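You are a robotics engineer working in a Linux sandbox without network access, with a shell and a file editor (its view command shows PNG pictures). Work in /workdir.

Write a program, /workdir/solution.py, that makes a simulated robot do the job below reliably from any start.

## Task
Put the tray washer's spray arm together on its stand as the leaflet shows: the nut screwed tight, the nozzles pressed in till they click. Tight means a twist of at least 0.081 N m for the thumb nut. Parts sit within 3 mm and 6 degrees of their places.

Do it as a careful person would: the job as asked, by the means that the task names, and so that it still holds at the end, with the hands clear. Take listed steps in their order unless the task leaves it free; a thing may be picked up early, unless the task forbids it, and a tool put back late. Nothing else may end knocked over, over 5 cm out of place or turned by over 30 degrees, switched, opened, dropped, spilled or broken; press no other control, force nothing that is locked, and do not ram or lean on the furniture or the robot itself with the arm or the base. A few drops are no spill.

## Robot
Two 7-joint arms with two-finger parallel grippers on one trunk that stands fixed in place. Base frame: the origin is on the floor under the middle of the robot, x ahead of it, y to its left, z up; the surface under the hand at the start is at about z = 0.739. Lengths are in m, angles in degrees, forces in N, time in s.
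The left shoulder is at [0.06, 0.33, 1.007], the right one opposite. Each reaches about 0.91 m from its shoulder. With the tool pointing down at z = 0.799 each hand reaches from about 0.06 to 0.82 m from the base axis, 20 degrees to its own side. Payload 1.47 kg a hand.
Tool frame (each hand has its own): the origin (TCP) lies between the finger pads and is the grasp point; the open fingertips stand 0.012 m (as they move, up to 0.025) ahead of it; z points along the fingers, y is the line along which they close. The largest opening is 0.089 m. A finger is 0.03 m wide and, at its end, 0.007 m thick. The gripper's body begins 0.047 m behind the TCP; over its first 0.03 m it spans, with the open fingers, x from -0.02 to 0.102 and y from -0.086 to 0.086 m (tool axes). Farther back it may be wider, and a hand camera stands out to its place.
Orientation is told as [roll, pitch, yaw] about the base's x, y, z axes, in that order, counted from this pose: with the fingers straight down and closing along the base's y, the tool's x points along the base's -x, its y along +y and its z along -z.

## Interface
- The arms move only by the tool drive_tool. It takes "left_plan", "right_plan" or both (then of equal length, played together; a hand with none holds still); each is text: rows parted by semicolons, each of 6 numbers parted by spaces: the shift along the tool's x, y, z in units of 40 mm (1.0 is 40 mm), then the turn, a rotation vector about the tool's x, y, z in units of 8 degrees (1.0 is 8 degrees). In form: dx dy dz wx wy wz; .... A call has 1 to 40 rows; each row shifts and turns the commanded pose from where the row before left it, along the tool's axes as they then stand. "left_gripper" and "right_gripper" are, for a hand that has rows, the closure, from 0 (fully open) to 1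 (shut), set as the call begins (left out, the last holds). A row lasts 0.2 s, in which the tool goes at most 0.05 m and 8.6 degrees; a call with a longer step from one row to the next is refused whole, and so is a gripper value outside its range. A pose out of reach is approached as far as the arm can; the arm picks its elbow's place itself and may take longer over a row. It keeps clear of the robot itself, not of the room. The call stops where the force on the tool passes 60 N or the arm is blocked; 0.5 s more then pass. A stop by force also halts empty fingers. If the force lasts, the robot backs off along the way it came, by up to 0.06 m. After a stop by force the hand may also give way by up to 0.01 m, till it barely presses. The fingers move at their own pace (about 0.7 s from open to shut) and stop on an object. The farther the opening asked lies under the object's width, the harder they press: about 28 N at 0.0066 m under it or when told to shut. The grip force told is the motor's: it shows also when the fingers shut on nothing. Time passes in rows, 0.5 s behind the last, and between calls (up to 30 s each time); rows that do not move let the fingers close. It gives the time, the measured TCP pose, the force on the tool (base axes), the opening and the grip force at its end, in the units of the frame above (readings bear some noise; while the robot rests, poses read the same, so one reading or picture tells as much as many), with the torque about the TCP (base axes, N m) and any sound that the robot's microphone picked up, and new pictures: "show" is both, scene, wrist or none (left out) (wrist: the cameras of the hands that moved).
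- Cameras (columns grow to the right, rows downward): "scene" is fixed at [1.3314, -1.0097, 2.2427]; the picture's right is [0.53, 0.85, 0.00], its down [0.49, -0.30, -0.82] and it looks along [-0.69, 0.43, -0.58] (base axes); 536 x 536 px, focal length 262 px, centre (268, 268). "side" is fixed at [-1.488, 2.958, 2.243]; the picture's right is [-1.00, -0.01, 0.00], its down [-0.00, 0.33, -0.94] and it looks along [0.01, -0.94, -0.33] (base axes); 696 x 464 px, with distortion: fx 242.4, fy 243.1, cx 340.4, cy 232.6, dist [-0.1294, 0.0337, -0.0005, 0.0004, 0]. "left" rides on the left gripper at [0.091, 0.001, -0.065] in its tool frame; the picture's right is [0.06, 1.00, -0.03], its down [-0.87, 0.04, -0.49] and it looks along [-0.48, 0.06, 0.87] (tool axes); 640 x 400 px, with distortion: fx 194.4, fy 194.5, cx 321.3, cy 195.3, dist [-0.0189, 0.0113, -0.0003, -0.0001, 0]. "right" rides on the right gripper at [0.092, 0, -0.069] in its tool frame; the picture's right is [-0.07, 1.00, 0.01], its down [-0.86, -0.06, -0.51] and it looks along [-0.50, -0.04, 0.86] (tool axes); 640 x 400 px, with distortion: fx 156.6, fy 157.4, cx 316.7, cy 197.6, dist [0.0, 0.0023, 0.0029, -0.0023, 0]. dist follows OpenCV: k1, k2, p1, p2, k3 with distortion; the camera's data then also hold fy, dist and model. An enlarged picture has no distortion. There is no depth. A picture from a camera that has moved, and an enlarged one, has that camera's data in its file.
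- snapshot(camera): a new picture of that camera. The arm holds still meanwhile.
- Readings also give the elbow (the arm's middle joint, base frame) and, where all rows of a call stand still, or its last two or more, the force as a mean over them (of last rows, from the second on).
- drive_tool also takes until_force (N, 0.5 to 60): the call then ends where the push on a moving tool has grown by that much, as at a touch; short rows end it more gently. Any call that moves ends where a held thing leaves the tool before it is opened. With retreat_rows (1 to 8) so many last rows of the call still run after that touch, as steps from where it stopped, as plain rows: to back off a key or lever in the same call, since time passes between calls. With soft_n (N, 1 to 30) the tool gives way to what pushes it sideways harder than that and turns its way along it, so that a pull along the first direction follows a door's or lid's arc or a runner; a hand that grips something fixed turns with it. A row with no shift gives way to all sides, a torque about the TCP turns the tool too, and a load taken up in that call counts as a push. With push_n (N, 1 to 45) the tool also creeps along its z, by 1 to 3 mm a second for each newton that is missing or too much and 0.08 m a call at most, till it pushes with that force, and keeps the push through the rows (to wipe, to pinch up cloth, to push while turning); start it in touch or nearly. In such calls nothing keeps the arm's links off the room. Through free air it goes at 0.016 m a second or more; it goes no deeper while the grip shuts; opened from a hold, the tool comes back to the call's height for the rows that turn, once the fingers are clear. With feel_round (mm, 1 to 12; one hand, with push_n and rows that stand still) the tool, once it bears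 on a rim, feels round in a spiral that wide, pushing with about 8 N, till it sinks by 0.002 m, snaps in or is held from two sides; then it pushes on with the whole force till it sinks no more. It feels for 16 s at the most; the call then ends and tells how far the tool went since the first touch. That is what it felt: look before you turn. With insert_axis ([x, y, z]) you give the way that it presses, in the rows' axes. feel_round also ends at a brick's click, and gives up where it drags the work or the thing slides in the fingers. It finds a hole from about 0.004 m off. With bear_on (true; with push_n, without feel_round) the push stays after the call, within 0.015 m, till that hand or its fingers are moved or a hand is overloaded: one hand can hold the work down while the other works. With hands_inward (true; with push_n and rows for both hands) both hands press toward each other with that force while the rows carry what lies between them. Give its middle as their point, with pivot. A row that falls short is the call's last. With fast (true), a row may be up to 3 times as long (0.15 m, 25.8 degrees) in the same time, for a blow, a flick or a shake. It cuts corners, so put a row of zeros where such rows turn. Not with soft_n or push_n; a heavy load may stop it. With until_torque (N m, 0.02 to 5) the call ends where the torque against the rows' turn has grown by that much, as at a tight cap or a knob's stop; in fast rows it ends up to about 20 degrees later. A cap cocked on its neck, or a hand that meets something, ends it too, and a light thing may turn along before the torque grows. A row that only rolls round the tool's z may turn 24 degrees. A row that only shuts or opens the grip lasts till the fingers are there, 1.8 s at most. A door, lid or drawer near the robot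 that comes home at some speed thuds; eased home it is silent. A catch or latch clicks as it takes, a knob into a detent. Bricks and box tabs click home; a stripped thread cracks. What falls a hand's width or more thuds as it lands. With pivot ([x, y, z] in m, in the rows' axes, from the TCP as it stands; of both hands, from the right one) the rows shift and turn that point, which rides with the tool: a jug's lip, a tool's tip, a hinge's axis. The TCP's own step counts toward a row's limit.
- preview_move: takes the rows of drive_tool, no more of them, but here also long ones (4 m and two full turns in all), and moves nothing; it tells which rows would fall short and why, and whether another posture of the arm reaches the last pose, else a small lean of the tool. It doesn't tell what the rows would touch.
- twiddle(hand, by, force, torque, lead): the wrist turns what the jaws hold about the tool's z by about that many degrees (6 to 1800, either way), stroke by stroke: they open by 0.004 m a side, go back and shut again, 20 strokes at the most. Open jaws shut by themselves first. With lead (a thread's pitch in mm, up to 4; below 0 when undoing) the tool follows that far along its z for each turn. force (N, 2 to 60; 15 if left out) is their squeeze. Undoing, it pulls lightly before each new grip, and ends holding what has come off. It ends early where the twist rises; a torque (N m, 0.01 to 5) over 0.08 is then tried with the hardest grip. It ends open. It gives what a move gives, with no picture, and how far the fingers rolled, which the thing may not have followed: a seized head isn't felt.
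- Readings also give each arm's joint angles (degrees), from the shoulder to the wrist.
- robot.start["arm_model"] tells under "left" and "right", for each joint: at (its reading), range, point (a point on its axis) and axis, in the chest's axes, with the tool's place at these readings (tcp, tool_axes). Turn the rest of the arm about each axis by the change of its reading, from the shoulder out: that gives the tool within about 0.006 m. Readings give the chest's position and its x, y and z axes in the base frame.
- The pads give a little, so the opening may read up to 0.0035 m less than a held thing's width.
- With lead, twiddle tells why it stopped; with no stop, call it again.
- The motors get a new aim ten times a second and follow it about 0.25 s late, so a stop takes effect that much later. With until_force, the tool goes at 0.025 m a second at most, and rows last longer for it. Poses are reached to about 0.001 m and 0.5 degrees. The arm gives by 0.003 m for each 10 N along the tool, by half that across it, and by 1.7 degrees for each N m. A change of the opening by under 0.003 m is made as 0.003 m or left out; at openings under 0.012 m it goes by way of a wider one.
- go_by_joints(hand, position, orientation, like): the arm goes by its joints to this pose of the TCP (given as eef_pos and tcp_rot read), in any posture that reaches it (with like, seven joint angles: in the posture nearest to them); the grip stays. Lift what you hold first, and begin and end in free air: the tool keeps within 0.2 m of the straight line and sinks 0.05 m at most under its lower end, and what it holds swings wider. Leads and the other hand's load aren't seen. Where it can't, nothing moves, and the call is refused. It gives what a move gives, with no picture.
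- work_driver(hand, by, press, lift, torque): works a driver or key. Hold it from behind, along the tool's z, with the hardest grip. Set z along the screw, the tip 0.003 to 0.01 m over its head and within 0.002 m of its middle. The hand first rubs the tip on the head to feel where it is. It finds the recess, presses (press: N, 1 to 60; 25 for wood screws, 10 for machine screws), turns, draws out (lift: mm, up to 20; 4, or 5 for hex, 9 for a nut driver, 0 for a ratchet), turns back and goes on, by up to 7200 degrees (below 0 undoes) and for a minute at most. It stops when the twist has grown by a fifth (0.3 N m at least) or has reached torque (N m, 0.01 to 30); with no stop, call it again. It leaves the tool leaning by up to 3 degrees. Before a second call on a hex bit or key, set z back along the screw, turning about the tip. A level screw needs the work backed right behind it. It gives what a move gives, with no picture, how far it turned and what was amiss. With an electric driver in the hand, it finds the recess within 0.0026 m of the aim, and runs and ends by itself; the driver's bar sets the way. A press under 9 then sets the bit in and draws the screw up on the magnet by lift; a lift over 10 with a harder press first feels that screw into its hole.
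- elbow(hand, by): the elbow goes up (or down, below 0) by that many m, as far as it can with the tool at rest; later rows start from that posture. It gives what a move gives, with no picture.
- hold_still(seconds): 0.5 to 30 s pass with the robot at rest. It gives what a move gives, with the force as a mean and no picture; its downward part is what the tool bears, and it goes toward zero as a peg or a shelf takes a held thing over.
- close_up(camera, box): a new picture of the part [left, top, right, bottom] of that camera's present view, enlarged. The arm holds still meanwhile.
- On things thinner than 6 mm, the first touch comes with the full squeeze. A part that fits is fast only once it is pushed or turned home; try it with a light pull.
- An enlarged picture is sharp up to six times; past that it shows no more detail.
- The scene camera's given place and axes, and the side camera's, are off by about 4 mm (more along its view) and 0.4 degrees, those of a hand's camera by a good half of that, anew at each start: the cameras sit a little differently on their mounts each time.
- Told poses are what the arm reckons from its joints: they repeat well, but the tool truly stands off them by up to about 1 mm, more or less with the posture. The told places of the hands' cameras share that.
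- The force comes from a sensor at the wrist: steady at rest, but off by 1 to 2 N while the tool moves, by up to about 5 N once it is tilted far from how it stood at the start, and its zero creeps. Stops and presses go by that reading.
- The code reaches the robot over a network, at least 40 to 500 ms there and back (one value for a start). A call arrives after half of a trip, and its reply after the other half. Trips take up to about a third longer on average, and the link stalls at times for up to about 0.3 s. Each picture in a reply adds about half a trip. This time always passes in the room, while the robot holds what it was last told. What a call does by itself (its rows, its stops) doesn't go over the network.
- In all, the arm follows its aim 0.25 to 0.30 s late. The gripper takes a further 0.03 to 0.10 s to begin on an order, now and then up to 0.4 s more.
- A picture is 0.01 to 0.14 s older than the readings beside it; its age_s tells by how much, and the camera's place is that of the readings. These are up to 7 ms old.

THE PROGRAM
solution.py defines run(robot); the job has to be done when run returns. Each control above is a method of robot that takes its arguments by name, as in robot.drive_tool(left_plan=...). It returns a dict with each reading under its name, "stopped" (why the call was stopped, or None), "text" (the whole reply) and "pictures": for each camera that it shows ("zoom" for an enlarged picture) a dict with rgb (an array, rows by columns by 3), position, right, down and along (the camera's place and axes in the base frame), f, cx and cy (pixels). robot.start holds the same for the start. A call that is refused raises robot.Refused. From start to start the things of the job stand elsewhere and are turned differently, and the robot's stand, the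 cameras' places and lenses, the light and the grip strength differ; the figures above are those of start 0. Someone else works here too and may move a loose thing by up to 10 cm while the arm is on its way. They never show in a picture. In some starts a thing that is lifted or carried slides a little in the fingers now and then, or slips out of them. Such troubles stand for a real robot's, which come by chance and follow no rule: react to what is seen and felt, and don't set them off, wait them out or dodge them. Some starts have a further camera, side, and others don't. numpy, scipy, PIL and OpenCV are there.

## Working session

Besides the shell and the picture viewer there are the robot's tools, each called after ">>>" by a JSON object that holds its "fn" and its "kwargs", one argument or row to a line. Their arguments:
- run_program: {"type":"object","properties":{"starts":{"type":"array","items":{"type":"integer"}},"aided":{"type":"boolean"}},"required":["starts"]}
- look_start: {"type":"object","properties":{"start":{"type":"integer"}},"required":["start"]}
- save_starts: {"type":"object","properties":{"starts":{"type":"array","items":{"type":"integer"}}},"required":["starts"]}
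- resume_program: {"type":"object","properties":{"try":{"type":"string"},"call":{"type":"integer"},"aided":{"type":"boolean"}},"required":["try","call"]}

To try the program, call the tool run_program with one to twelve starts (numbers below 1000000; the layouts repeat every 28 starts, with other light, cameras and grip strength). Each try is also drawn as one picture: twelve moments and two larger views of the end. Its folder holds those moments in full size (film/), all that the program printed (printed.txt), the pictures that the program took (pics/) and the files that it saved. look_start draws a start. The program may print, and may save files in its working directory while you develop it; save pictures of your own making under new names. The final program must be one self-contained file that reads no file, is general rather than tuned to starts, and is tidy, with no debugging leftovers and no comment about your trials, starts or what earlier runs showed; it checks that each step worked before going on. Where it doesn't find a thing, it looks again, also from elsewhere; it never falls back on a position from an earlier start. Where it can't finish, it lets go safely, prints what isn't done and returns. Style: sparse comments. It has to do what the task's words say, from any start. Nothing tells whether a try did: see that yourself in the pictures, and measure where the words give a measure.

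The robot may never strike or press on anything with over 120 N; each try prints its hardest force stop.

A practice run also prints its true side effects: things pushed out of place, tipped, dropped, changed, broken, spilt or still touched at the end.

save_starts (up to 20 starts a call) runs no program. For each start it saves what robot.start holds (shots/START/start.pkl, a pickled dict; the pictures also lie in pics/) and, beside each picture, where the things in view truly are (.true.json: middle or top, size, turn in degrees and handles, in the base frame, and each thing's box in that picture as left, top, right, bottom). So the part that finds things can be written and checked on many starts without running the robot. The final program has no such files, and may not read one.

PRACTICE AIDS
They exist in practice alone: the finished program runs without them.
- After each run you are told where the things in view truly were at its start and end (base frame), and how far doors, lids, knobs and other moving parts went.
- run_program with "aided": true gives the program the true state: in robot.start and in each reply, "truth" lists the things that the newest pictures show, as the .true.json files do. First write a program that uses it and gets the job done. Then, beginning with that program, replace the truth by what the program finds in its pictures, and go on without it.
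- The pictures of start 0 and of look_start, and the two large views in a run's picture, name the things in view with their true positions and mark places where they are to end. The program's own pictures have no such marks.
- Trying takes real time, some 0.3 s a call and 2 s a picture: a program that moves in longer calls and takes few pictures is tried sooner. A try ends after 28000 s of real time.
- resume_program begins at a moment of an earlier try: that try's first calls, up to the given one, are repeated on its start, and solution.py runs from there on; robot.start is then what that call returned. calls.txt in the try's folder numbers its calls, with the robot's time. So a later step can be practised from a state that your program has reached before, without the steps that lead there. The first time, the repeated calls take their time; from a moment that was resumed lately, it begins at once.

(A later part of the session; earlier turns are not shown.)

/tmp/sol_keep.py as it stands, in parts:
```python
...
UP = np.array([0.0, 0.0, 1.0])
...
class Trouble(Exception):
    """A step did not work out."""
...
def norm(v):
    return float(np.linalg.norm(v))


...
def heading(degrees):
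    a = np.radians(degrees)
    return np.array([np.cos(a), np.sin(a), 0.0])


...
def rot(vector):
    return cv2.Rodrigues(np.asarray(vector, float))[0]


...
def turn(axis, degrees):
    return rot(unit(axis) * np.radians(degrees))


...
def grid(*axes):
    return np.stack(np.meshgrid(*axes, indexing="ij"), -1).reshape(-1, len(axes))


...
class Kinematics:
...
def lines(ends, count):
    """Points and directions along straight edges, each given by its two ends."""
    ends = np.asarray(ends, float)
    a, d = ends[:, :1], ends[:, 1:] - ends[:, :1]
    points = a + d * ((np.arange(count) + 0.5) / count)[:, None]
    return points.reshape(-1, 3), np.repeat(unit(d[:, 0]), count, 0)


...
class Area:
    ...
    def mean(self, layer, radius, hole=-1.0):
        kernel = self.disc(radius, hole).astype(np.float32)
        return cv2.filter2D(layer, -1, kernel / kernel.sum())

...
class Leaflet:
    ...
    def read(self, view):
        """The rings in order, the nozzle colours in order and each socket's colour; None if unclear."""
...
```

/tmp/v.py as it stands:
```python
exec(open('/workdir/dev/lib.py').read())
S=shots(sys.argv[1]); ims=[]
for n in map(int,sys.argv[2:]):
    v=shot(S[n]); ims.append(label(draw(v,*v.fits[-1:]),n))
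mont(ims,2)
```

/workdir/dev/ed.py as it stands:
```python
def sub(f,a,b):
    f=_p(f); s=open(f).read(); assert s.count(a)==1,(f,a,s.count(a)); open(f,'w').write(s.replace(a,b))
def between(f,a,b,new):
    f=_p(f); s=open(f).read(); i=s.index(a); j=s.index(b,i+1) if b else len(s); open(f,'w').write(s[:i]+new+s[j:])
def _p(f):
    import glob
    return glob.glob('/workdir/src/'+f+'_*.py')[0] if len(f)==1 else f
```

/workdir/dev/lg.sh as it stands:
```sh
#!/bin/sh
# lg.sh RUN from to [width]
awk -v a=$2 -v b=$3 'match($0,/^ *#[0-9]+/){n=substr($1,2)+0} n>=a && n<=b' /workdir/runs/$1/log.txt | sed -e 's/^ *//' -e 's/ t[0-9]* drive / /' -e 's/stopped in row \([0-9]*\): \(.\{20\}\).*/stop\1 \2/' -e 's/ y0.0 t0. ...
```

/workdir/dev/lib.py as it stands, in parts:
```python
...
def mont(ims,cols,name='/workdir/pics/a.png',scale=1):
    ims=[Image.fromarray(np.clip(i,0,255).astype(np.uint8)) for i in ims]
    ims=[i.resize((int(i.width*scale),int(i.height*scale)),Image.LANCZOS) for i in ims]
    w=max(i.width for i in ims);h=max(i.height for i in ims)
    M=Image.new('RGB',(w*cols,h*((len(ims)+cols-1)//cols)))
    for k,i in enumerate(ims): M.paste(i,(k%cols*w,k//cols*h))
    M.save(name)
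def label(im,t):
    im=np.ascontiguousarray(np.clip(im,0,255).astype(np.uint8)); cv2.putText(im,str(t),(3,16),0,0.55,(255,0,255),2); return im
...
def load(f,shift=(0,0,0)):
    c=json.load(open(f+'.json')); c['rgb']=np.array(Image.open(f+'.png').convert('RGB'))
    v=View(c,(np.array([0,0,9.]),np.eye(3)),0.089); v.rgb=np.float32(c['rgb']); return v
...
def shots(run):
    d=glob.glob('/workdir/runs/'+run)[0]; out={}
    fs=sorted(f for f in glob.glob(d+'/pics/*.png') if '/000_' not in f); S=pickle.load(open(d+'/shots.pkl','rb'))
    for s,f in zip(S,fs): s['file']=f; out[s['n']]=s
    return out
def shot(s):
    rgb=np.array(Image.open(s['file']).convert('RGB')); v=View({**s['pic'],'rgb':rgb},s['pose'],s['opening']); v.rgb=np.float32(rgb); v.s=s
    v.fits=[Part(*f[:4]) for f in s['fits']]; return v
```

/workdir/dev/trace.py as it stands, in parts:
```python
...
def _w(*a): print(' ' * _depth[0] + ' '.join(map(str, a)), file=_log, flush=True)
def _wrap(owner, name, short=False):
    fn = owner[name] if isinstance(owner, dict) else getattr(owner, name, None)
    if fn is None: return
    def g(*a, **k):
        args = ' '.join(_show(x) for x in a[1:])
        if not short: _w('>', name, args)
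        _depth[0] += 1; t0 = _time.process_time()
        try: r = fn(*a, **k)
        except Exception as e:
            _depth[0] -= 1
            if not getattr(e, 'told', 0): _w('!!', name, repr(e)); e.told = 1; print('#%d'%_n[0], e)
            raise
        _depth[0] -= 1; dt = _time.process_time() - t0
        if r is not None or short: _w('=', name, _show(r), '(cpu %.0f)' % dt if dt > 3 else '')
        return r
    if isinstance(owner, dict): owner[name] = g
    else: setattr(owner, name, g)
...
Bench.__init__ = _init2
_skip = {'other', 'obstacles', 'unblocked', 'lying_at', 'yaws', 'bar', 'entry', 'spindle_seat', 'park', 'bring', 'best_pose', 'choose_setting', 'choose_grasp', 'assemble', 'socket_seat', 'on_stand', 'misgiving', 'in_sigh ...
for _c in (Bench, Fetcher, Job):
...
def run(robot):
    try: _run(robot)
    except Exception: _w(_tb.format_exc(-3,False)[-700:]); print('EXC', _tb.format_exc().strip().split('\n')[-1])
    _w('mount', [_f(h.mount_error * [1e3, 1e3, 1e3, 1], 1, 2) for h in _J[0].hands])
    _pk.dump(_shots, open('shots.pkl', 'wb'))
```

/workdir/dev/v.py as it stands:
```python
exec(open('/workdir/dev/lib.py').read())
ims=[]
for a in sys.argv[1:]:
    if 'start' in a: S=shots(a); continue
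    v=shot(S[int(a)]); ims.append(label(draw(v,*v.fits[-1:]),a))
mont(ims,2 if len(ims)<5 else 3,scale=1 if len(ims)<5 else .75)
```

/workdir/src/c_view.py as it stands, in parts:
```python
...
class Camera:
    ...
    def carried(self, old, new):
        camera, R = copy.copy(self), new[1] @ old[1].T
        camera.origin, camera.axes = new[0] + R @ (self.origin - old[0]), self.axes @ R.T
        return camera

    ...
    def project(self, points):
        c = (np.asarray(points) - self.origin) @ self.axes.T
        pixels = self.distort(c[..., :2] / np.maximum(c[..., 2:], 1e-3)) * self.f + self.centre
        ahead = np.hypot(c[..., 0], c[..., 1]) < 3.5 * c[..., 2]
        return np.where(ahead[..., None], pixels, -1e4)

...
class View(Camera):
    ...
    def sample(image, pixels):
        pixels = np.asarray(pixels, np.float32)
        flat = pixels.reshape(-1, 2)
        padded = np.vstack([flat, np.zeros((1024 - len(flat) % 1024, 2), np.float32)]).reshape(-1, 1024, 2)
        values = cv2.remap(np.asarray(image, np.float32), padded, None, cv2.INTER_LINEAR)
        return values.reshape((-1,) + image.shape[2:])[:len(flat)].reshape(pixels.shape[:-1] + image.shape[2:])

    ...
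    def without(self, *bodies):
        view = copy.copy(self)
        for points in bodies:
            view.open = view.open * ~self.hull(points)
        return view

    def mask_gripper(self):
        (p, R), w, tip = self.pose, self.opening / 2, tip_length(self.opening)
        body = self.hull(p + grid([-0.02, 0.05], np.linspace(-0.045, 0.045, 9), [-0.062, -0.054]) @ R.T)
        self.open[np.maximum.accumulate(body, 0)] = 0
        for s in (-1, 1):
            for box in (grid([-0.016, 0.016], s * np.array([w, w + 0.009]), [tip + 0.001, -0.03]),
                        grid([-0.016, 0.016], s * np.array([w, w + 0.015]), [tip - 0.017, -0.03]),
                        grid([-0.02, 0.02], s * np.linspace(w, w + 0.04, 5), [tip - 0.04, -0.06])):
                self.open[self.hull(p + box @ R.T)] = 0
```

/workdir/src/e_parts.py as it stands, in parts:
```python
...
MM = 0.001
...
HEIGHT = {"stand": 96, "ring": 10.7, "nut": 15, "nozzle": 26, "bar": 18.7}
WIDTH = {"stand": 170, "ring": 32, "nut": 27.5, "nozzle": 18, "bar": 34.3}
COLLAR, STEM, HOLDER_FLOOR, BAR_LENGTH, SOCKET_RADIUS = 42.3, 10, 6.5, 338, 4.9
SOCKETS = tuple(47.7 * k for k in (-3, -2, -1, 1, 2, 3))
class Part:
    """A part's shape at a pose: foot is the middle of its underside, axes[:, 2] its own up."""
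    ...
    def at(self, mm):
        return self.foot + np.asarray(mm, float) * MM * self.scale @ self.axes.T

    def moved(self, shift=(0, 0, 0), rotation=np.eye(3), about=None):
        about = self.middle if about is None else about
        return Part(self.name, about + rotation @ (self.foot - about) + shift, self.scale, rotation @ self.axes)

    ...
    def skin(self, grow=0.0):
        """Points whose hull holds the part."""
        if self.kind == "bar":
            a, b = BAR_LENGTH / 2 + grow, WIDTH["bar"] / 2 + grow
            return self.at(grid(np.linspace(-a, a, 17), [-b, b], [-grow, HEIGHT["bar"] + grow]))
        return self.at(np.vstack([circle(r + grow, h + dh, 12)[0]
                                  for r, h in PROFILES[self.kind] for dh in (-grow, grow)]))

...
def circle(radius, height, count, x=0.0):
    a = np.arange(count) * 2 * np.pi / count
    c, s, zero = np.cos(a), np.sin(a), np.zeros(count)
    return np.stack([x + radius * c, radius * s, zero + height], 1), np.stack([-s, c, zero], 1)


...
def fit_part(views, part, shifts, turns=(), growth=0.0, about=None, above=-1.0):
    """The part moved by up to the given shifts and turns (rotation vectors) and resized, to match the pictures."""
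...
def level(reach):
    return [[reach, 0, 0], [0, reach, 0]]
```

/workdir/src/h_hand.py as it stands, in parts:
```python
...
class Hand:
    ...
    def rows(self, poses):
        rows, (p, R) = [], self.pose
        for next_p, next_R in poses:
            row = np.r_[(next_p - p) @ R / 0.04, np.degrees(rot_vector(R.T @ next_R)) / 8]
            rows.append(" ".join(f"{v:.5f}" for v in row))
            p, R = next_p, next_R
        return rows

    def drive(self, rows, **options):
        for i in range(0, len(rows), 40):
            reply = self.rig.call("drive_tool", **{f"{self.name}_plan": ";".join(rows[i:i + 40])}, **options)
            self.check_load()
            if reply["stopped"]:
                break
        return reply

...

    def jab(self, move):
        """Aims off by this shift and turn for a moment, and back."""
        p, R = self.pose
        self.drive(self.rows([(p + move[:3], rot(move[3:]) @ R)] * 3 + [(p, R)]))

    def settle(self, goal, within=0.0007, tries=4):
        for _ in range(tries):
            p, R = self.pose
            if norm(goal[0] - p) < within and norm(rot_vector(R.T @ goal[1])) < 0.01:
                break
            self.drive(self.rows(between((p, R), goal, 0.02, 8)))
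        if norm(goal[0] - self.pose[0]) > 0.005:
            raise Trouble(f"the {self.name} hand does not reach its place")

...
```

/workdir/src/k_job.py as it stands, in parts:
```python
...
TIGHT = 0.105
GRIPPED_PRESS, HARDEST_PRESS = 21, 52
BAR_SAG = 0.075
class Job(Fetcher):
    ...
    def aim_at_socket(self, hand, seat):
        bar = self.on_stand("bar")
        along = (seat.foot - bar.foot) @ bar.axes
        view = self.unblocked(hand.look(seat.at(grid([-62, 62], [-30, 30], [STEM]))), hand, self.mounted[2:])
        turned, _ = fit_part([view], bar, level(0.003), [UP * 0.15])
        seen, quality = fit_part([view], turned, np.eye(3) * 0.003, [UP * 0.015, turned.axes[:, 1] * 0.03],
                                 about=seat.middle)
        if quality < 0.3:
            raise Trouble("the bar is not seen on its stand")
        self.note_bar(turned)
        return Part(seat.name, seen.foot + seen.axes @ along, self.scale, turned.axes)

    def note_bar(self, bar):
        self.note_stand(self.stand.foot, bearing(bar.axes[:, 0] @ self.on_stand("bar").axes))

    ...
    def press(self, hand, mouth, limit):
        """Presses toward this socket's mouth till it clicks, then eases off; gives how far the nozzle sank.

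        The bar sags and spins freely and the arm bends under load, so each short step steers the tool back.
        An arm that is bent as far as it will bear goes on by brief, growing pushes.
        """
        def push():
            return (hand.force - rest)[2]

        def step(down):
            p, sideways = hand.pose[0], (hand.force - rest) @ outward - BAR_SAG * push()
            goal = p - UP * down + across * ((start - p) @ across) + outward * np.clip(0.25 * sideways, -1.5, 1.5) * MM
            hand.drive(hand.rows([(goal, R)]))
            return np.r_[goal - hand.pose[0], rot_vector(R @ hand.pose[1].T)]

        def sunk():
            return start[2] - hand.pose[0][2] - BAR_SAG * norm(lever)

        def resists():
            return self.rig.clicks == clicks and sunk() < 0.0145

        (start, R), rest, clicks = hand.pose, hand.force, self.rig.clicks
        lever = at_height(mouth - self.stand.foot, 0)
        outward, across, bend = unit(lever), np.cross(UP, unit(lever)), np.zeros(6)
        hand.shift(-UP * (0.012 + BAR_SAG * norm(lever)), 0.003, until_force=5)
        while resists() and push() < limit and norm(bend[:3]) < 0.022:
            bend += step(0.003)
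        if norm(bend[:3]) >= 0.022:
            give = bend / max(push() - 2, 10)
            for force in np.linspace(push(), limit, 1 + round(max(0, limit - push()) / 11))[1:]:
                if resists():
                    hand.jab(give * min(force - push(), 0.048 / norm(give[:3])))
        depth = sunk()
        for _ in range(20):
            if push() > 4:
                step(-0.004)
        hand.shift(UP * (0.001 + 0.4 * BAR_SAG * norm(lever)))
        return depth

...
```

```bash
cd /workdir && n=$(grep -m1 'passed\|60 N\|over 60' runs/033_start14/log.txt | sed 's/^ *#\([0-9]*\).*/\1/'); dev/lg.sh 033_start14 $((n-12)) $((n+1)) 130;  grep -m1 'passed\|60 N' runs/033_start14/log.txt | cut -c80-400; dev/lg.sh 033_start14 446 463 110; dev/lg.sh 033_start10 326 340 110
```

```text
#226 r gripper=1 p[602.7 -158.9 889.6] r[-0 0 -155] F[0 0.1 -0.1] w0.0 T0.0 
#227 r  p[601.4 -158.5 862.5] r[-0 0 -155] F[0.3 0 -0.1] w0.0 T0.01 
> press right [0.6018 -0.1588 0.8285] 52
#228 r until_force=5 p[602.1 -159.6 853] r[-0 0 -155] F[0.8 0 1.3] w0.0 T-0.01 stop6 the force on the too
#229 r  p[601.6 -159.5 852.7] r[0 0 -155] F[0.7 -1 4.2] w0.0 T-0.01 
#230 r  p[601.6 -159.2 852.5] r[0 0 -155] F[-0.6 -2.2 9] w0.0 T0.0 
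#231 r  p[602 -159.4 852.3] r[-0 -0 -155] F[-1.4 -2.1 12.7] w0.0 T0.01 
#232 r  p[601.7 -159.1 852.1] r[0 0 -155] F[-1.3 -2.7 15.4] w0.0 T0.02 
#233 r  p[601.8 -159.1 851.9] r[-0 0 -155] F[-1.7 -3.2 19.2] w0.0 T0.01 
#234 r  p[602 -159.1 851.3] r[0 0 -155] F[-1.7 -2 22.6] w0.0 T0.02 
#235 r  p[602.3 -159 850.9] r[-0 0 -155] F[-1.7 -2.6 26.8] w0.0 T0.03 
#236 r  p[602.2 -158.9 850.8] r[0 0 -155] F[-1.8 -3.5 29.5] w0.0 T0.02 
#237 r  p[602.4 -158.6 850] r[-0 0 -155] F[-1.3 -2.2 27.9] w0.0 T0.03 
#238 r  p[603.1 -160.6 846.8] r[0 -0 -156] F[-1.2 -1.1 4.1] w0.0 T0.02 heard: snap | stops so far: 1, the hardest at 82 N | stop3 
#239 r  p[600.7 -160.4 848.5] r[0 -0 -155] F[0.5 -0.2 0.2] w0.0 T0.0 stops so far: 1, the hardest at 82 N
T0.02 heard: snap | stops so far: 1, the hardest at 82 N | stopped in row 3: the force on the tool passed its limit at 82 N (the readings are from after the stop); the commanded pose is now
#446 l  p[575.4 -254.9 852.6] r[0 20 104] F[-0.3 0.9 0] w18.4 T0.0 stops so far: 1, the hardest at 82 N
= present (<red [577.7 -254 811.2] y73.6 t0.0>, ([575.8 -255 838.7] y104 l-20)) 
> press left [0.5759 -0.2561 0.8106] 21
#447 l until_force=5 p[576.8 -255.1 842.3] r[0 20 104] F[-0.3 0.6 2.4] w18.4 T0.01 stops so far: 1, the hardes
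#448 l  p[575.6 -254.7 841.8] r[-0 20 104] F[0.2 1.3 4.3] w18.4 T0.01 stops so far: 1, the hardest at 82 N
#449 l  p[575 -254.5 841.1] r[-0 20 103] F[0.1 0.9 6.3] w18.4 T0.01 stops so far: 1, the hardest at 82 N
#450 l  p[576.6 -254.9 840.8] r[0 20 104] F[-0.4 1.5 8.6] w18.4 T0.04 stops so far: 1, the hardest at 82 N
#451 l  p[576.5 -254.8 840.6] r[-0 21 104] F[-0.3 1.5 10.5] w18.4 T0.03 stops so far: 1, the hardest at 82 N
#452 l  p[576.3 -255 840.3] r[0 20 104] F[-0.1 1 13.4] w18.4 T0.03 stops so far: 1, the hardest at 82 N
#453 l  p[575.5 -254.6 840.2] r[-0 20 103] F[0.4 1 15.1] w18.4 T0.03 stops so far: 1, the hardest at 82 N
#454 l  p[575.4 -254.6 840] r[-0 20 104] F[0 1.2 17.3] w18.4 T0.02 stops so far: 1, the hardest at 82 N
#455 l  p[576.4 -255.2 839.5] r[-0 20 103] F[-0.2 1.7 20] w18.4 T0.01 stops so far: 1, the hardest at 82 N
#456 l  p[576.4 -254.9 839.2] r[-0 21 103] F[0 1.1 22.6] w18.4 T0.03 stops so far: 1, the hardest at 82 N
#457 l  p[575.4 -254.4 839.8] r[0 21 104] F[0.9 -1.3 19.2] w18.4 T0.02 stops so far: 1, the hardest at 82 N
#458 l  p[573.9 -254.6 840.3] r[0 20 104] F[0.1 -0.7 15.9] w18.4 T0.02 stops so far: 1, the hardest at 82 N
#459 l  p[574 -254.2 840.5] r[0 20 103] F[-0.5 -0.4 13.5] w18.4 T0.01 stops so far: 1, the hardest at 82 N
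#460 l  p[574.7 -254.3 840.8] r[0 20 103] F[-0.7 -1.3 9.6] w18.4 T0.0 stops so far: 1, the hardest at 82 N
#461 l  p[574.9 -254.6 841.2] r[0 20 104] F[-1.1 -1.2 6.8] w18.4 T0.02 stops so far: 1, the hardest at 82 N
#462 l  p[574.7 -254.6 841.5] r[-0 20 104] F[-1 -0.7 3.9] w18.4 T0.03 stops so far: 1, the hardest at 82 N
#463 l  p[575.1 -253 843.8] r[-0 20 104] F[-0.7 0.8 0.5] w18.4 T0.01 stops so far: 1, the hardest at 82 N
= press 0.00217 
!! insert Trouble('the red nozzle missed its socket')
> back_off 
#326 l  p[635.1 -166.7 843.5] r[0 20 108] F[0.1 0.9 4.6] w17.6 T-0.02 
#327 l  p[635.5 -166.9 843.1] r[-0 20 108] F[0.3 1.1 7.1] w17.6 T-0.03 
#328 l  p[635.4 -166.7 842.6] r[0 20 108] F[0.7 0.6 9.2] w17.6 T-0.02 
#329 l  p[635.4 -166.8 842.3] r[-0 20 108] F[-0.1 1.4 12.2] w17.6 T-0.03 
#330 l  p[635.2 -166.9 842.1] r[-0 20 108] F[0.9 0.7 14] w17.6 T-0.03 
#331 l  p[634.8 -166.8 842] r[-0 20 108] F[0.4 1.7 17.2] w17.6 T-0.03 
#332 l  p[634.8 -166.8 841.8] r[0 20 108] F[0.3 0.7 18.2] w17.6 T-0.05 
#333 l  p[634.7 -166.8 841.6] r[0 20 108] F[-0.1 0.3 21.5] w17.6 T-0.03 
#334 l  p[634.5 -166.7 841.8] r[1 20 108] F[0.6 -0.4 17.8] w17.6 T-0.03 
#335 l  p[633.9 -167.2 841.8] r[0 20 108] F[0.8 -1.8 14.6] w17.6 T-0.03 
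#336 l  p[633.3 -167 842.3] r[0 20 108] F[0.6 -2.4 11.3] w17.6 T-0.03 
#337 l  p[633.5 -166.6 842.6] r[0 20 108] F[1 -3.5 7.6] w17.6 T-0.03 
#338 l  p[634.2 -166.6 843.1] r[0 20 108] F[0.6 -2.2 4.9] w17.6 T-0.03 
#339 l  p[635.2 -164.7 843.1] r[0 20 108] F[0.9 -0.4 1.3] w17.6 T-0.03 
#340 l  p[635.3 -164.1 848.8] r[0 20 108] F[0.8 0.4 0.8] w17.6 T-0.03 
= press 0.00198 
!! insert Trouble('the red nozzle missed its socket')
> back_off 
```

```bash
cd /workdir && python3 - <<'EOF'
exec(open('dev/ed.py').read())
between('h','    def jab(self','    def settle','''    def worry(self, move):
        """Aims off by this shift and turn while the aim runs once round a small circle, then comes back."""
        p, R = self.pose
        round_trip = [(p + move[:3] + heading(a) * 0.0025, rot(move[3:]) @ R) for a in range(0, 361, 60)]
        self.drive(self.rows(round_trip + [(p, R)]))

''')
sub('k','''        The bar sags and spins freely and the arm bends under load, so each short step steers the tool back.
        An arm that is bent as far as it will bear goes on by brief, growing pushes.
''','''        The bar sags and spins freely and the arm bends under load, so each short step steers the tool back.
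        Harder pushes are brief, since the arm will not stay bent that far, and circle so that the stem does not jam.
''')
sub('k','(hand.force - rest) @ outward - BAR_SAG * push()','(hand.force - rest) @ outward')
between('k','        while resists() and push() < limit','        depth = sunk()','''        while resists() and push() < GRIPPED_PRESS and norm(bend[:3]) < 0.022:
            bend += step(0.003)
        give = bend / max(push() - 2, 10)
        for force in range(GRIPPED_PRESS, limit + 1, 5):
            if resists() and sunk() > 0.005:
                hand.worry(give * np.clip(force - push(), 0, 0.045 / norm(give[:3])))
''')
sub('k','GRIPPED_PRESS, HARDEST_PRESS = 21, 52','GRIPPED_PRESS, HARDEST_PRESS = 19, 49')
EOF
sed -i "s/-e 's\/ y0.0 t0.0\/\/'/-e 's\/ y0.0 t0.0\/\/' -e 's\/stops so far[^|]*\/\/'/" dev/lg.sh; dev/lg.sh 033_start14 436 446 130; dev/lg.sh 033_start10 316 325 130 | grep -v '^#.* l  p'
```

```text
#436 l gripper=1 p[702.9 140.9 782.7] r[0 20 60] F[-0.5 0.6 0] w18.4 T0.03 
#437 l  p[702.9 140.9 837.7] r[0 20 60] F[-0.2 0.5 -0.2] w18.4 T0.01 
= fetch left 
> present left ((0, <red [577.7 -254 811.2] y73.6 t0.0>)) .
> check_grip left
#438 close_up l
fit <red [701.7 139.7 808.9] y60.0 t0.0 err[-0.3 -0.3 -1.1] tt0> q0.57 
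fit <red [701.7 139.7 809] y60.0 t0.2 err[-0.3 -0.3 -1] tt0> q0.55 
> over <red [577.7 -254 811.2] y73.6 t0.0> ([579.3 -253.9 840] y14 l-20)
= over ([592.7 -250.6 874.3] y14 l-20) 
> over <red [577.7 -254 811.2] y73.6 t0.0> ([579.2 -253.4 840] y29 l-20)
= over ([591.4 -246.8 874.3] y29 l-20) 
> over <red [577.7 -254 811.2] y73.6 t0.0> ([579.3 -254.3 840] y-1 l-20)
= over ([593.1 -254.6 874.3] y-1 l-20) 
> over <red [577.7 -254 811.2] y73.6 t0.0> ([579 -253.1 840] y44 l-20)
= over ([589 -243.5 874.3] y44 l-20) 
> over <red [577.7 -254 811.2] y73.6 t0.0> ([579.1 -254.7 840] y-16 l-20)
= over ([592.4 -258.6 874.3] y-16 l-20) 
> over <red [577.7 -254 811.2] y73.6 t0.0> ([578.8 -252.7 840] y59 l-20)
= over ([586 -241 874.3] y59 l-20) 
> over <red [577.7 -254 811.2] y73.6 t0.0> ([578.9 -255 840] y-31 l-20)
= over ([590.7 -262.2 874.3] y-31 l-20) 
> over <red [577.7 -254 811.2] y73.6 t0.0> ([578.4 -252.5 840] y74 l-20)
= over ([582.3 -239.3 874.3] y74 l-20) 
> over <red [577.7 -254 811.2] y73.6 t0.0> ([578.6 -255.3 840] y-46 l-20)
= over ([588.1 -265.3 874.3] y-46 l-20) 
> over <red [577.7 -254 811.2] y73.6 t0.0> ([578 -252.4 840] y89 l-20)
= over ([578.3 -238.6 874.3] y89 l-20) 
> over <red [577.7 -254 811.2] y73.6 t0.0> ([577.6 -252.3 840] y104 l-20)
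= over ([574.3 -238.9 874.3] y104 l-20) 
> over <red [577.7 -254 811.2] y73.6 t0.0> ([577.2 -252.4 840] y119 l-20)
= over ([570.6 -240.3 874.3] y119 l-20) 
> over <red [577.7 -254 811.2] y73.6 t0.0> ([576.8 -252.6 840] y134 l-20)
= over ([567.3 -242.6 874.3] y134 l-20) 
> over <red [577.7 -254 811.2] y73.6 t0.0> ([576.5 -252.9 840] y149 l-20)
= over ([564.7 -245.7 874.3] y149 l-20) 
> over <red [577.7 -254 811.2] y73.6 t0.0> ([576.2 -253.2 840] y164 l-20)
= over ([563 -249.3 874.3] y164 l-20) 
> over <red [577.7 -254 811.2] y73.6 t0.0> ([576.1 -253.6 840] y179 l-20)
= over ([562.3 -253.3 874.3] y179 l-20) 
> over <red [577.7 -254 811.2] y73.6 t0.0> ([576.1 -254.1 840] y-166 l-20)
= over ([562.6 -257.3 874.3] y-166 l-20) 
> over <red [577.7 -254 811.2] y73.6 t0.0> ([576.1 -254.5 840] y-151 l-20)
= over ([564 -261.1 874.3] y-151 l-20) 
> over <red [577.7 -254 811.2] y73.6 t0.0> ([576.3 -254.9 840] y-136 l-20)
= over ([566.3 -264.4 874.3] y-136 l-20) 
> over <red [577.7 -254 811.2] y73.6 t0.0> ([576.6 -255.2 840] y-121 l-20)
= over ([569.4 -267 874.3] y-121 l-20) 
> over <red [577.7 -254 811.2] y73.6 t0.0> ([577 -255.4 840] y-106 l-20)
= over ([573.1 -268.7 874.3] y-106 l-20) 
> over <red [577.7 -254 811.2] y73.6 t0.0> ([577.4 -255.6 840] y-91 l-20)
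= over ([577 -269.4 874.3] y-91 l-20) 
> over <red [577.7 -254 811.2] y73.6 t0.0> ([577.8 -255.6 840] y-76 l-20)
= over ([581 -269 874.3] y-76 l-20) 
> over <red [577.7 -254 811.2] y73.6 t0.0> ([578.2 -255.5 840] y-61 l-20)
= over ([584.8 -267.6 874.3] y-61 l-20) 
> over <red [577.7 -254 811.2] y73.6 t0.0> ([577.6 -252.3 840] y104 l-20)
= over ([574.3 -238.9 874.3] y104 l-20) 
> travel left ([574.3 -238.9 874.3] y104 l-20)
#439 t577 go_by l  p[703.1 141.1 927.3] r[0 20 60] F[-0.3 0.4 0.1] w18.4 T0.02 
#440 t579 go_by l  p[574.7 -238.7 928.8] r[-0 20 104] F[-0.6 0.8 0.4] w18.4 T0.01 
#441 t581 go_by l  p[574.5 -238.9 875.8] r[0 20 104] F[-0.3 0.6 0.3] w18.4 T0.01 
> aim_at_socket left <red [577.7 -254 811.2] y73.6 t0.0>
#442 close_up l
fit <bar [618 -115.3 798.5] y73.6 t0.0 err[-1 -1.3 -0.5] tt0> q0.40 
fit <bar [618 -115.2 799.4] y73.6 t0.8 err[-1 -1.2 0.4] tt0> q0.44 
= aim_at_socket <red [576.4 -256.3 810] y73.6 t0.0> 
> check_grip left
#443 close_up l
fit <red [575 -240.2 847.1] y103.5 t0.2 err[-0 -0.2 -0.9] tt0> q0.60 
fit <red [575 -240.2 847.2] y103.5 t0.3 err[-0 -0.2 -0.8] tt0> q0.59 
#444 l  p[576.2 -255 874.7] r[0 20 104] F[-0.2 0.4 -0.3] w18.4 T0.0 
#445 l  p[575.3 -254.9 852.4] r[0 20 104] F[-0.3 0.9 0] w18.4 T0.0 
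#446 l  p[575.4 -254.9 852.6] r[0 20 104] F[-0.3 0.9 0] w18.4 T0.0 
= present (<red [577.7 -254 811.2] y73.6 t0.0>, ([575.8 -255 838.7] y104 l-20)) 
> press left [0.5759 -0.2561 0.8106] 21
> aim_at_socket left <red [634.1 -166 811.2] y93.0 t0.0>
#318 close_up l
fit <bar [626.5 -27.1 799] y93.2 t0.0 err[0.5 -1.1 0] tt0> q0.33 
fit <bar [626.7 -27.2 801.4] y93.1 t0.8 err[0.7 -1.2 2.4] tt0> q0.36 
= aim_at_socket <red [634.3 -167.8 811.6] y93.2 t0.0> 
> check_grip left
#319 close_up l
fit <red [630.2 -153 844.8] y-72.0 t0.5 err[0.2 0 0.8] tt1> q0.54 
fit <red [630.2 -153 844.9] y-72.0 t0.6 err[0.2 -0 0.9] tt1> q0.52 
= present (<red [634.1 -166 811.2] y93.0 t0.0>, ([634.1 -166.9 840.9] y108 l-20)) 
> press left [0.6349 -0.1681 0.8122] 21
#325 l until_force=5 p[634.1 -166.6 844] r[0 20 108] F[0.9 0.2 2.6] w17.6 T-0.03 stop7 the force on the too
```

```bash
cd /workdir && sed -i "s/_skip = {'other',/_skip = {'over', 'travel', 'plan_touch', 'other',/" dev/trace.py && python3 dev/v.py 033_start14 442 443 033_start10 318 319
```

```text
(no output)
```

View /workdir/pics/a.png

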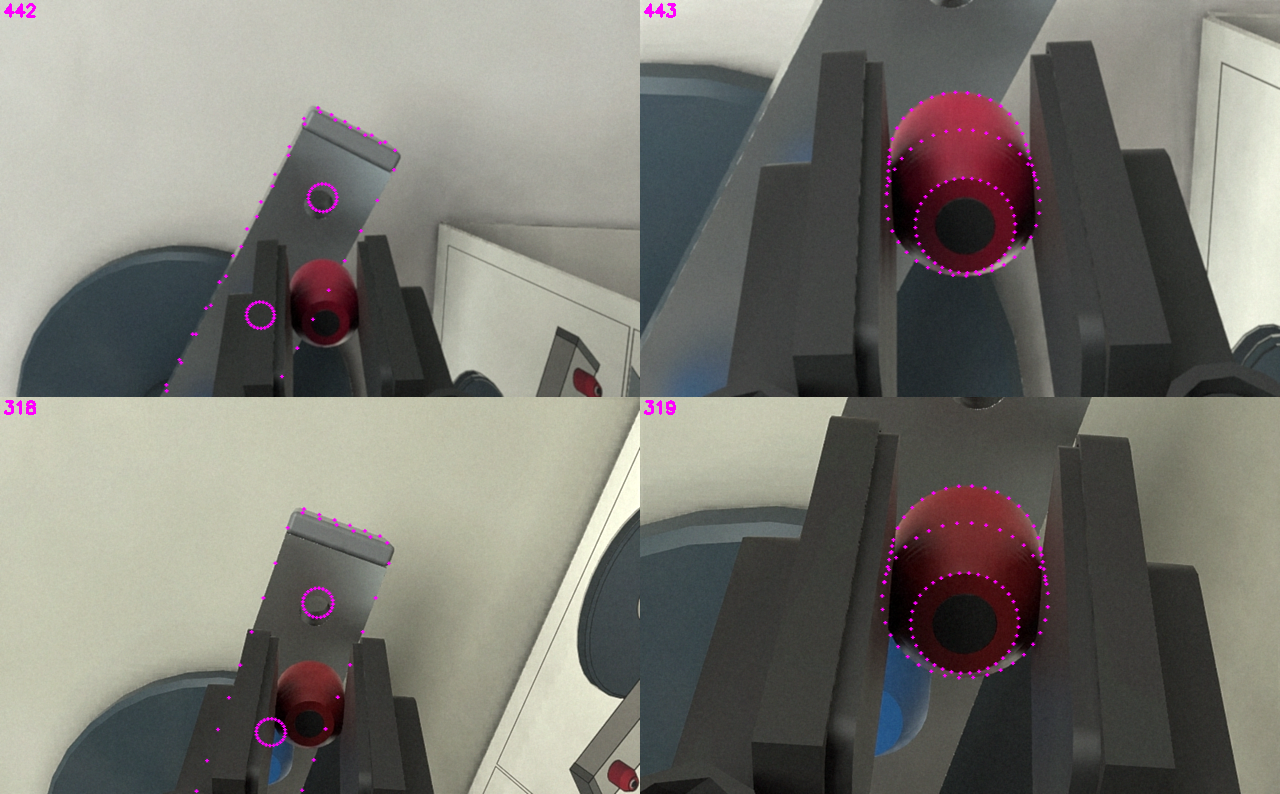

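```bash
cd /workdir && cat > dev/sock.py <<'EOF'
exec(open('/workdir/dev/lib.py').read())
def aims(pat):
    for d in sorted(glob.glob('/workdir/runs/'+pat+'/shots.pkl')):
        run=d.split('/')[-2]; S=shots(run); t=open(f'/workdir/runs/{run}/log.txt').read()
        for m in re.finditer(r'> aim_at_socket \w+ <(\w+) \[(.*?)\] y(\S+).*\n *#(\d+)',t):
            s=S[int(m[4])]; T=s['truth'].get('spray arm')
            seat=Part(m[1],[0,0,0],s['scale'],turn(UP,float(m[3]))); seat=seat.moved(np.array(m[2].split(),float)/1e3-seat.middle)
            yield run,s,seat,T and T[0],S
if __name__=='__main__':
    ims=[]
    for run,s,seat,T,S in aims('033*'):
        if seat.name!='red' or not T or len(ims)>=12: continue
        v=shot(s); sg=np.sign((seat.foot-T['centre'])@seat.axes[:,0]); bar=v.fits[0]
        bar=bar.moved(np.array(T['centre'])-bar.middle)
        P=bar.at(grid(sg*np.arange(125,180,1/6),np.arange(-22,22,1/6),[HEIGHT['bar']]))
        im=v.sample(v.rgb,v.project(P)).reshape(330,264,3); im=np.ascontiguousarray(np.clip(im*1.4,0,255).astype(np.uint8))
        for a in range(0,360,30): cv2.circle(im,(int(132+6*4.9*np.cos(a/57.3)),int(6*18.1+6*4.9*np.sin(a/57.3))),1,(255,0,255),-1)
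        for y in range(29,240,20): cv2.circle(im,(y,6*44),1,(255,0,255),-1)
        for x in range(0,264,20):
            for y in (29,235): cv2.circle(im,(y,x),1,(255,0,255),-1)
        e=(v.origin-seat.top)@bar.axes*1e3
        ims.append(label(im,f"{run[9:]} {e[0]*sg:.0f} {e[1]:.0f} {e[2]:.0f}")); print(np.array(T['size'])/s['scale'],end=' ')
    mont(ims,6,scale=.9)
EOF
python3 dev/sock.py
```

```text
[0.3414 0.0356 0.0193] [0.3414 0.0356 0.0193] [0.3414 0.0356 0.0193] [0.3415 0.035  0.0195] [0.3415 0.035  0.0195] [0.3415 0.035  0.0195] [0.345  0.0357 0.0198] [0.345  0.0357 0.0198] [0.3436 0.0353 0.0196] [0.3436 0.0353 0.0196] [0.3434 0.0353 0.0196] [0.3434 0.0353 0.0196] 
```

View /workdir/pics/a.png

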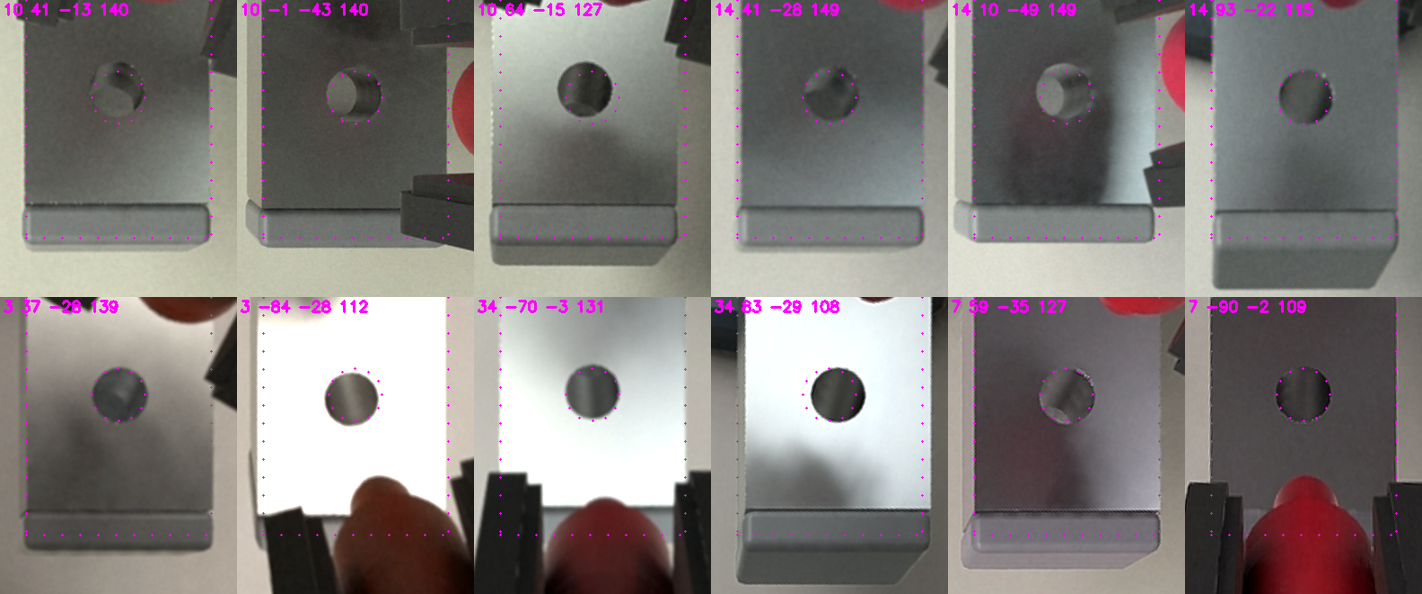

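```bash
cd /workdir && python3 - <<'EOF'
exec(open('dev/ed.py').read())
sub('e','COLLAR, STEM, HOLDER_FLOOR, BAR_LENGTH, SOCKET_RADIUS = 42.3, 10, 6.5, 338, 4.9','COLLAR, STEM, HOLDER_FLOOR, BAR_LENGTH, END_CAP, SOCKET_RADIUS = 42.3, 10, 6.5, 341.4, 6.1, 5.0')
sub('e','''    for s in (-1, 1):
        for z, open_face''','''    for s in (-1, 1):
        edges.append(lines([[(s * (a - END_CAP), -b, h), (s * (a - END_CAP), b, h)]], 10) + (eye[2] > h,))
        for z, open_face''')
EOF
cat > dev/ta.py <<'EOF'
exec(open('/workdir/dev/sock.py').read().split("if __name__")[0])
from multiprocessing import Pool
def go(a):
    run,s,seat,T,prev=a
    v=shot(s); c=np.array(T['centre']); bar=Part('bar',[0,0,0],seat.scale,seat.axes)
    k=min(SOCKETS,key=lambda x:abs(x*MM*seat.scale-(seat.foot-c)@seat.axes[:,0]))
    bar=bar.moved(seat.foot-bar.at([k,0,HEIGHT['bar']-STEM]))
    held=Part(*prev['fits'][0][:4]).carried(prev['pose'],s['pose'])
    done=[Part('red',bar.at([x,0,HEIGHT['bar']-STEM]),seat.scale) for x in SOCKETS if abs(x)<abs(k) or x==-k and k>0]
    v=v.without(*[p.skin(2) for p in done+[held]])
    turned,q0=fit_part([v],bar,level(.003),[UP*.15]); t2,_=fit_part([v],bar,level(.001),[UP*.15]); out=[(turned,q0)]
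    out.append(fit_part([v],turned,np.eye(3)*.003,[UP*.015,turned.axes[:,1]*.03],about=seat.middle))
    out.append(fit_part([v],t2,level(.002),[UP*.015],about=seat.middle))
    out.append(fit_part([v],t2,np.diag([.002,.002,.001]),[UP*.015],about=seat.middle))
    P=np.array([b.at([k,0,HEIGHT['bar']]) for b,_ in out]); ax=out[2][0].axes
    return [run[4:],s['n'],k],((P-c)@ax[:,0]-k*MM*T['size'][0]/.3425)*1e3,(P-np.median(P,0))@ax[:,1]*1e3,[q for _,q in out]
A=[(r,s,seat,T,S[max(n for n in S if n<s['n'])]) for r,s,seat,T,S in aims(sys.argv[1]) if T]
R=Pool(2).map(go,A)
for i in (1,2): E=np.array([r[i] for r in R]); print('rms',np.sqrt((E**2).mean(0)).round(2),'max',abs(E).max(0).round(1))
print(len(R),np.sort([r[3] for r in R],0)[:3].round(2))
for r in R:
    if abs(r[1][2])>1.6 or abs(r[2]).max()>1.2: print(r[0],r[1].round(1),r[2].round(1),np.round(r[3],2))
EOF
OMP_NUM_THREADS=1 python3 dev/ta.py '03[3]*'
```

```text
rms [1.   1.1  0.79 0.93] max [4.6 4.6 1.6 2.7]
rms [0.07 0.14 0.07 0.08] max [0.3 0.7 0.3 0.3]
52 [[0.28 0.3  0.3  0.31]
 [0.3  0.31 0.32 0.32]
 [0.32 0.33 0.33 0.33]]
['start44', 574, -95.4] [1.6 1.7 1.6 1.7] [ 0.   0.1  0.  -0. ] [0.54 0.56 0.56 0.56]
```

```bash
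cd /workdir && python3 - <<'EOF'
exec(open('dev/ed.py').read())
between('k','        turned, _ = fit_part([view], bar, level(0.003)','    def note_bar','''        turned, _ = fit_part([view], bar, level(0.001), [UP * 0.15])
        seen, quality = fit_part([view], turned, level(0.002), [UP * 0.015], about=seat.middle)
        if quality < 0.25:
            raise Trouble("the bar is not seen on its stand")
        self.note_bar(turned)
        return Part(seat.name, seen.foot + seen.axes @ along, self.scale, turned.axes)

''')
sub('dev/trace.py',"e.told = 1; print('#%d'%_n[0], e)","e.told = 1; print('#%d'%_n[0], e); _state()")
sub('dev/trace.py',"def _wrap(owner","""_states = {}
def _plain(o):
    if isinstance(o, (Part, Leaflet)): return (type(o).__name__, dict(vars(o)))
    return [_plain(x) for x in o] if isinstance(o, list) else o
def _state():
    J = _J[0]
    _states[_n[0]] = dict({k: _plain(getattr(J, k)) for k in 'stand leaflet clutter holder loose mounted vacated mistaken table scale'.split()},
        state={k: v for k, v in J.rig.state.items() if k not in ('pictures', 'truth')}, held=[_plain(h.held) for h in J.hands], mounts=[vars(h.mount) for h in J.hands])
def _wrap(owner""")
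sub('dev/trace.py',"    _pk.dump(_shots,","    _pk.dump(_states, open('states.pkl', 'wb')); _pk.dump(_shots,")
EOF
cat >> dev/lib.py <<'EOF'
def state(run,n=None):
    D=pickle.load(open(f'/workdir/runs/{run}/states.pkl','rb')); D=D[n or min(D)]
    def obj(o):
        if isinstance(o,tuple) and o[0] in('Part','Leaflet'): x=object.__new__(globals()[o[0]]); vars(x).update(o[1]); return x
        return [obj(x) for x in o] if isinstance(o,list) else o
    class R: start=pickle.load(open('/workdir/shots/0/start.pkl','rb'))
    J=Job(R); J.rig.state.update(D.pop('state'))
    for h,held,m in zip(J.hands,D.pop('held'),D.pop('mounts')): h.held=obj(held); vars(h.mount).update(m); h.arm=Kinematics(J.rig.state['arm_model'][h.name],np.array(J.rig.state['chest position']))
    for k,v in D.items(): setattr(J,k,obj(v))
    return J
EOF
cat dev/plan.py; dev/lg.sh 033_start17 28 34 150;  dev/lg.sh 033_start12 84 91 150 | grep -v over
```

```text
exec(open('/workdir/dev/lib.py').read())
NM={'yellow':'yellow bearing ring','black':'black bearing ring','green':'thumb nut','red':'red nozzle','blue':'blue nozzle','bar':'spray arm'}
def fake(n):
    import os,types
    V,T,D=survey(n); R=types.SimpleNamespace(start={**D['start'],'pictures':{p['cam']:p['pic'] for p in D['pics'] if p['tag']=='start'}})
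    J=Job(R); t=T['spindle stand'][0]; J.table=t['foot_top_z'][0]; J.scale=T['spray arm'][0]['size'][0]/.34
    J.stand=Part('stand',at_height(t['centre'],J.table),J.scale); c=f'/tmp/fake{n}.pkl'
    if not os.path.exists(c):
        vs=[V[k] for k in V if k[:3] in('yaw','zoo')]; J.leaflet=Leaflet.spot(vs,J.table)
        pickle.dump((J.leaflet.pose,spot_clutter([J.unblocked(v) for v in vs],J.table)),open(c,'wb'))
    lp,cl=pickle.load(open(c,'rb')); J.leaflet=Leaflet(*lp,J.table); J.clutter=balls(cl,.02)
    J.loose=[J.lying_at(k,t['centre']).moved(rotation=turn(UP,t['yaw']*(k=='bar'))) for k,nm in NM.items() for t in T[nm]]
    J.take_stock([],None,[]); return J
def sh(c): return '%.1f'%c[0]+('' if c[1] is None else ' %s l%d'%(c[1][0].name[0],c[1][2]))
if __name__=='__main__':
  for n in (list(map(int,sys.argv[1:])) or SURV):
    J=fake(n); o=f'{n%28:2d} '; t0=time.time()
    rings=['yellow','black'] if J.leaflet.foot[0]<.7 else ['black','yellow']
    for name in (rings[0],'bar',rings[1],'green'):
        seats=J.bar_seats() if name=='bar' else [(0,J.spindle_seat(name))]
        p=[q for q in J.loose if q.name==name][0]; st={}; c=J.choose_grasp(p,seats,J.obstacles(p),st); o+=f'{name} {sh(c)}'
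        for _ in range(5*(name=='bar')):
            r=J.plan_nudge(p,seats,c[0],st)
            if not r: break
            cl=r.choose_leans(J.obstacles(p),J.table)
            J.loose.remove(p); p=r.bar_at(1); J.loose.append(p); c=J.choose_grasp(p,seats,J.obstacles(p),st); o+=f' NUDGE {r.hand.name[0]} {r.along} {r.degrees} {r.leans} {cl:.1f} -> {sh(c)}'
        seat=min(seats,key=lambda s:s[0])[1]
        if c[1]: h,y,l=c[1]; seat=J.choose_setting(h,p.carried(grasp_pose(p,y,l),ORIGIN),seats)[1][0]
        if name=='bar': o+=' yaw %.0f'%bearing(seat.axes[:,0])
        J.loose.remove(p); J.mounted.append(seat); o+=' | '
    for name,x in [('blue',x) for x in SOCKETS[1:5]]+[('red',x) for x in SOCKETS[::5]]:
        b=J.on_stand('bar'); seat=Part(name,b.at([x,0,9.5]),J.scale,b.axes)
        c,p=min(((J.choose_grasp(p,[(0,seat)],J.obstacles(p),{}),p) for p in J.loose if p.name==name),key=lambda a:a[0][0]); o+=sh(c)+', '
        J.loose.remove(p); J.mounted.append(seat)
    print(o,'%.0fs'%(time.time()-t0),flush=True)
#28 snapshot r
= survey (10) 
fit <stand [681.1 24.8 793.2] err[-1.9 0.8 1.2] tt0> q0.49 s0.9877
> measure_stand 
> travel right ([520 -550 1120] y155 l0)
#29 t43 go_by r  p[519.9 -550.3 1119.8] r[-0 0 155] F[-0.1 -0.1 0.3] w88.9 T0.02 
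> travel left ([627.3 51.3 1025.6] y-140 l0)
#30 t44 go_by l  p[627.2 50.6 1026.1] r[-0 0 -140] F[0.6 -0.4 -0.4] w88.9 T0.02 
#31 close_up l
> travel left ([681.1 24.8 895.6] y-140 l0)
#32 t46 go_by l  p[680.8 24.8 896.8] r[-0 0 -140] F[0 -0.1 -0.1] w88.9 T0.01 
#33 close_up l
fit <stand [684.6 25.7 793.2] err[1.6 1.7 1.2] tt0> q0.53 
fit <stand [684 25 791.8] err[1 1 -0.2] tt0> q0.57 
fit <stand [684.6 25.7 793.3] err[1.6 1.7 1.3] tt0> q0.55 
fit <stand [684 25 791.9] err[1 1 -0.1] tt0> q0.58 
> take_stock (10) . .
> read_leaflet 
!! read_leaflet Trouble('no hand reaches a place to look from')
> withdraw 
> travel left ([520 550 1120] y-155 l0)
#34 t50 go_by l  p[519.3 551.2 1120.5] r[-0 0 -155] F[0.2 0.1 0.1] w88.9 T-0.01 
mount ['[-1.54 1.23 -2.07 0.01]', '[0.26 -2.27 -0.75 0.16]']
#84 r  p[600.4 -18 855.9] r[-0 10 -90] F[-0.2 -0.8 -1.5] w35.2 T0.0 
#85 r  p[600.4 -18 855.7] r[-0 10 -90] F[-0.2 -0.5 -1.5] w35.2 T0.0 
#86 r until_force=6 p[601.4 -17.8 834.1] r[0 10 -90] F[-0.7 -0.9 3.4] w35.2 T0.0 
= lower True 
#87 r gripper=0.447 p[601.4 -17.8 834.1] r[0 10 -90] F[-0.1 -0.1 0.1] w48.8 T0.0 
#88 r  p[600.5 -18 909.9] r[0 10 -90] F[-0.2 -0.3 0] w48.8 T-0.01 
> thread black False
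> fetch black ((0, <black [601.3 -18.4 828]>))
> really_there <black [578 -272 754.6] err[-3 4 1.6] tt0>
> go_and_look [0.578 -0.272 0.7601]
> travel right ([578 -272 845.1] y180 l0)
#89 t130 go_by r  p[578.1 -272.5 865.1] r[-0 0 180] F[-0.2 0 0.2] w48.8 T0.0 
#90 t131 go_by r  p[578.2 -272 845.6] r[-0 0 180] F[-0.2 -0.1 0] w48.8 T0.0 
= go_and_look right 
> confirm right <black [578 -272 754.6] err[-3 4 1.6] tt0>
#91 close_up r
fit <black [582.6 -275.6 754.6] err[1.6 0.4 1.6] tt0> q0.54 
fit <black [582.7 -275.6 754.6] err[1.7 0.4 1.6] tt0> q0.55 
= confirm <black [582.7 -275.6 754.6] err[1.7 0.4 1.6] tt0> 
= really_there True 
!! fetch Trouble('no hand can take the black ring')
> back_off 
> thread black True
> fetch black ((0, <black [601.3 -18.4 828]>))
> really_there <black [582.7 -275.6 754.6] err[1.7 0.4 1.6] tt0>
> go_and_look [0.5827 -0.2756 0.7601]
> travel right ([582.7 -275.6 845.1] y180 l0)
```

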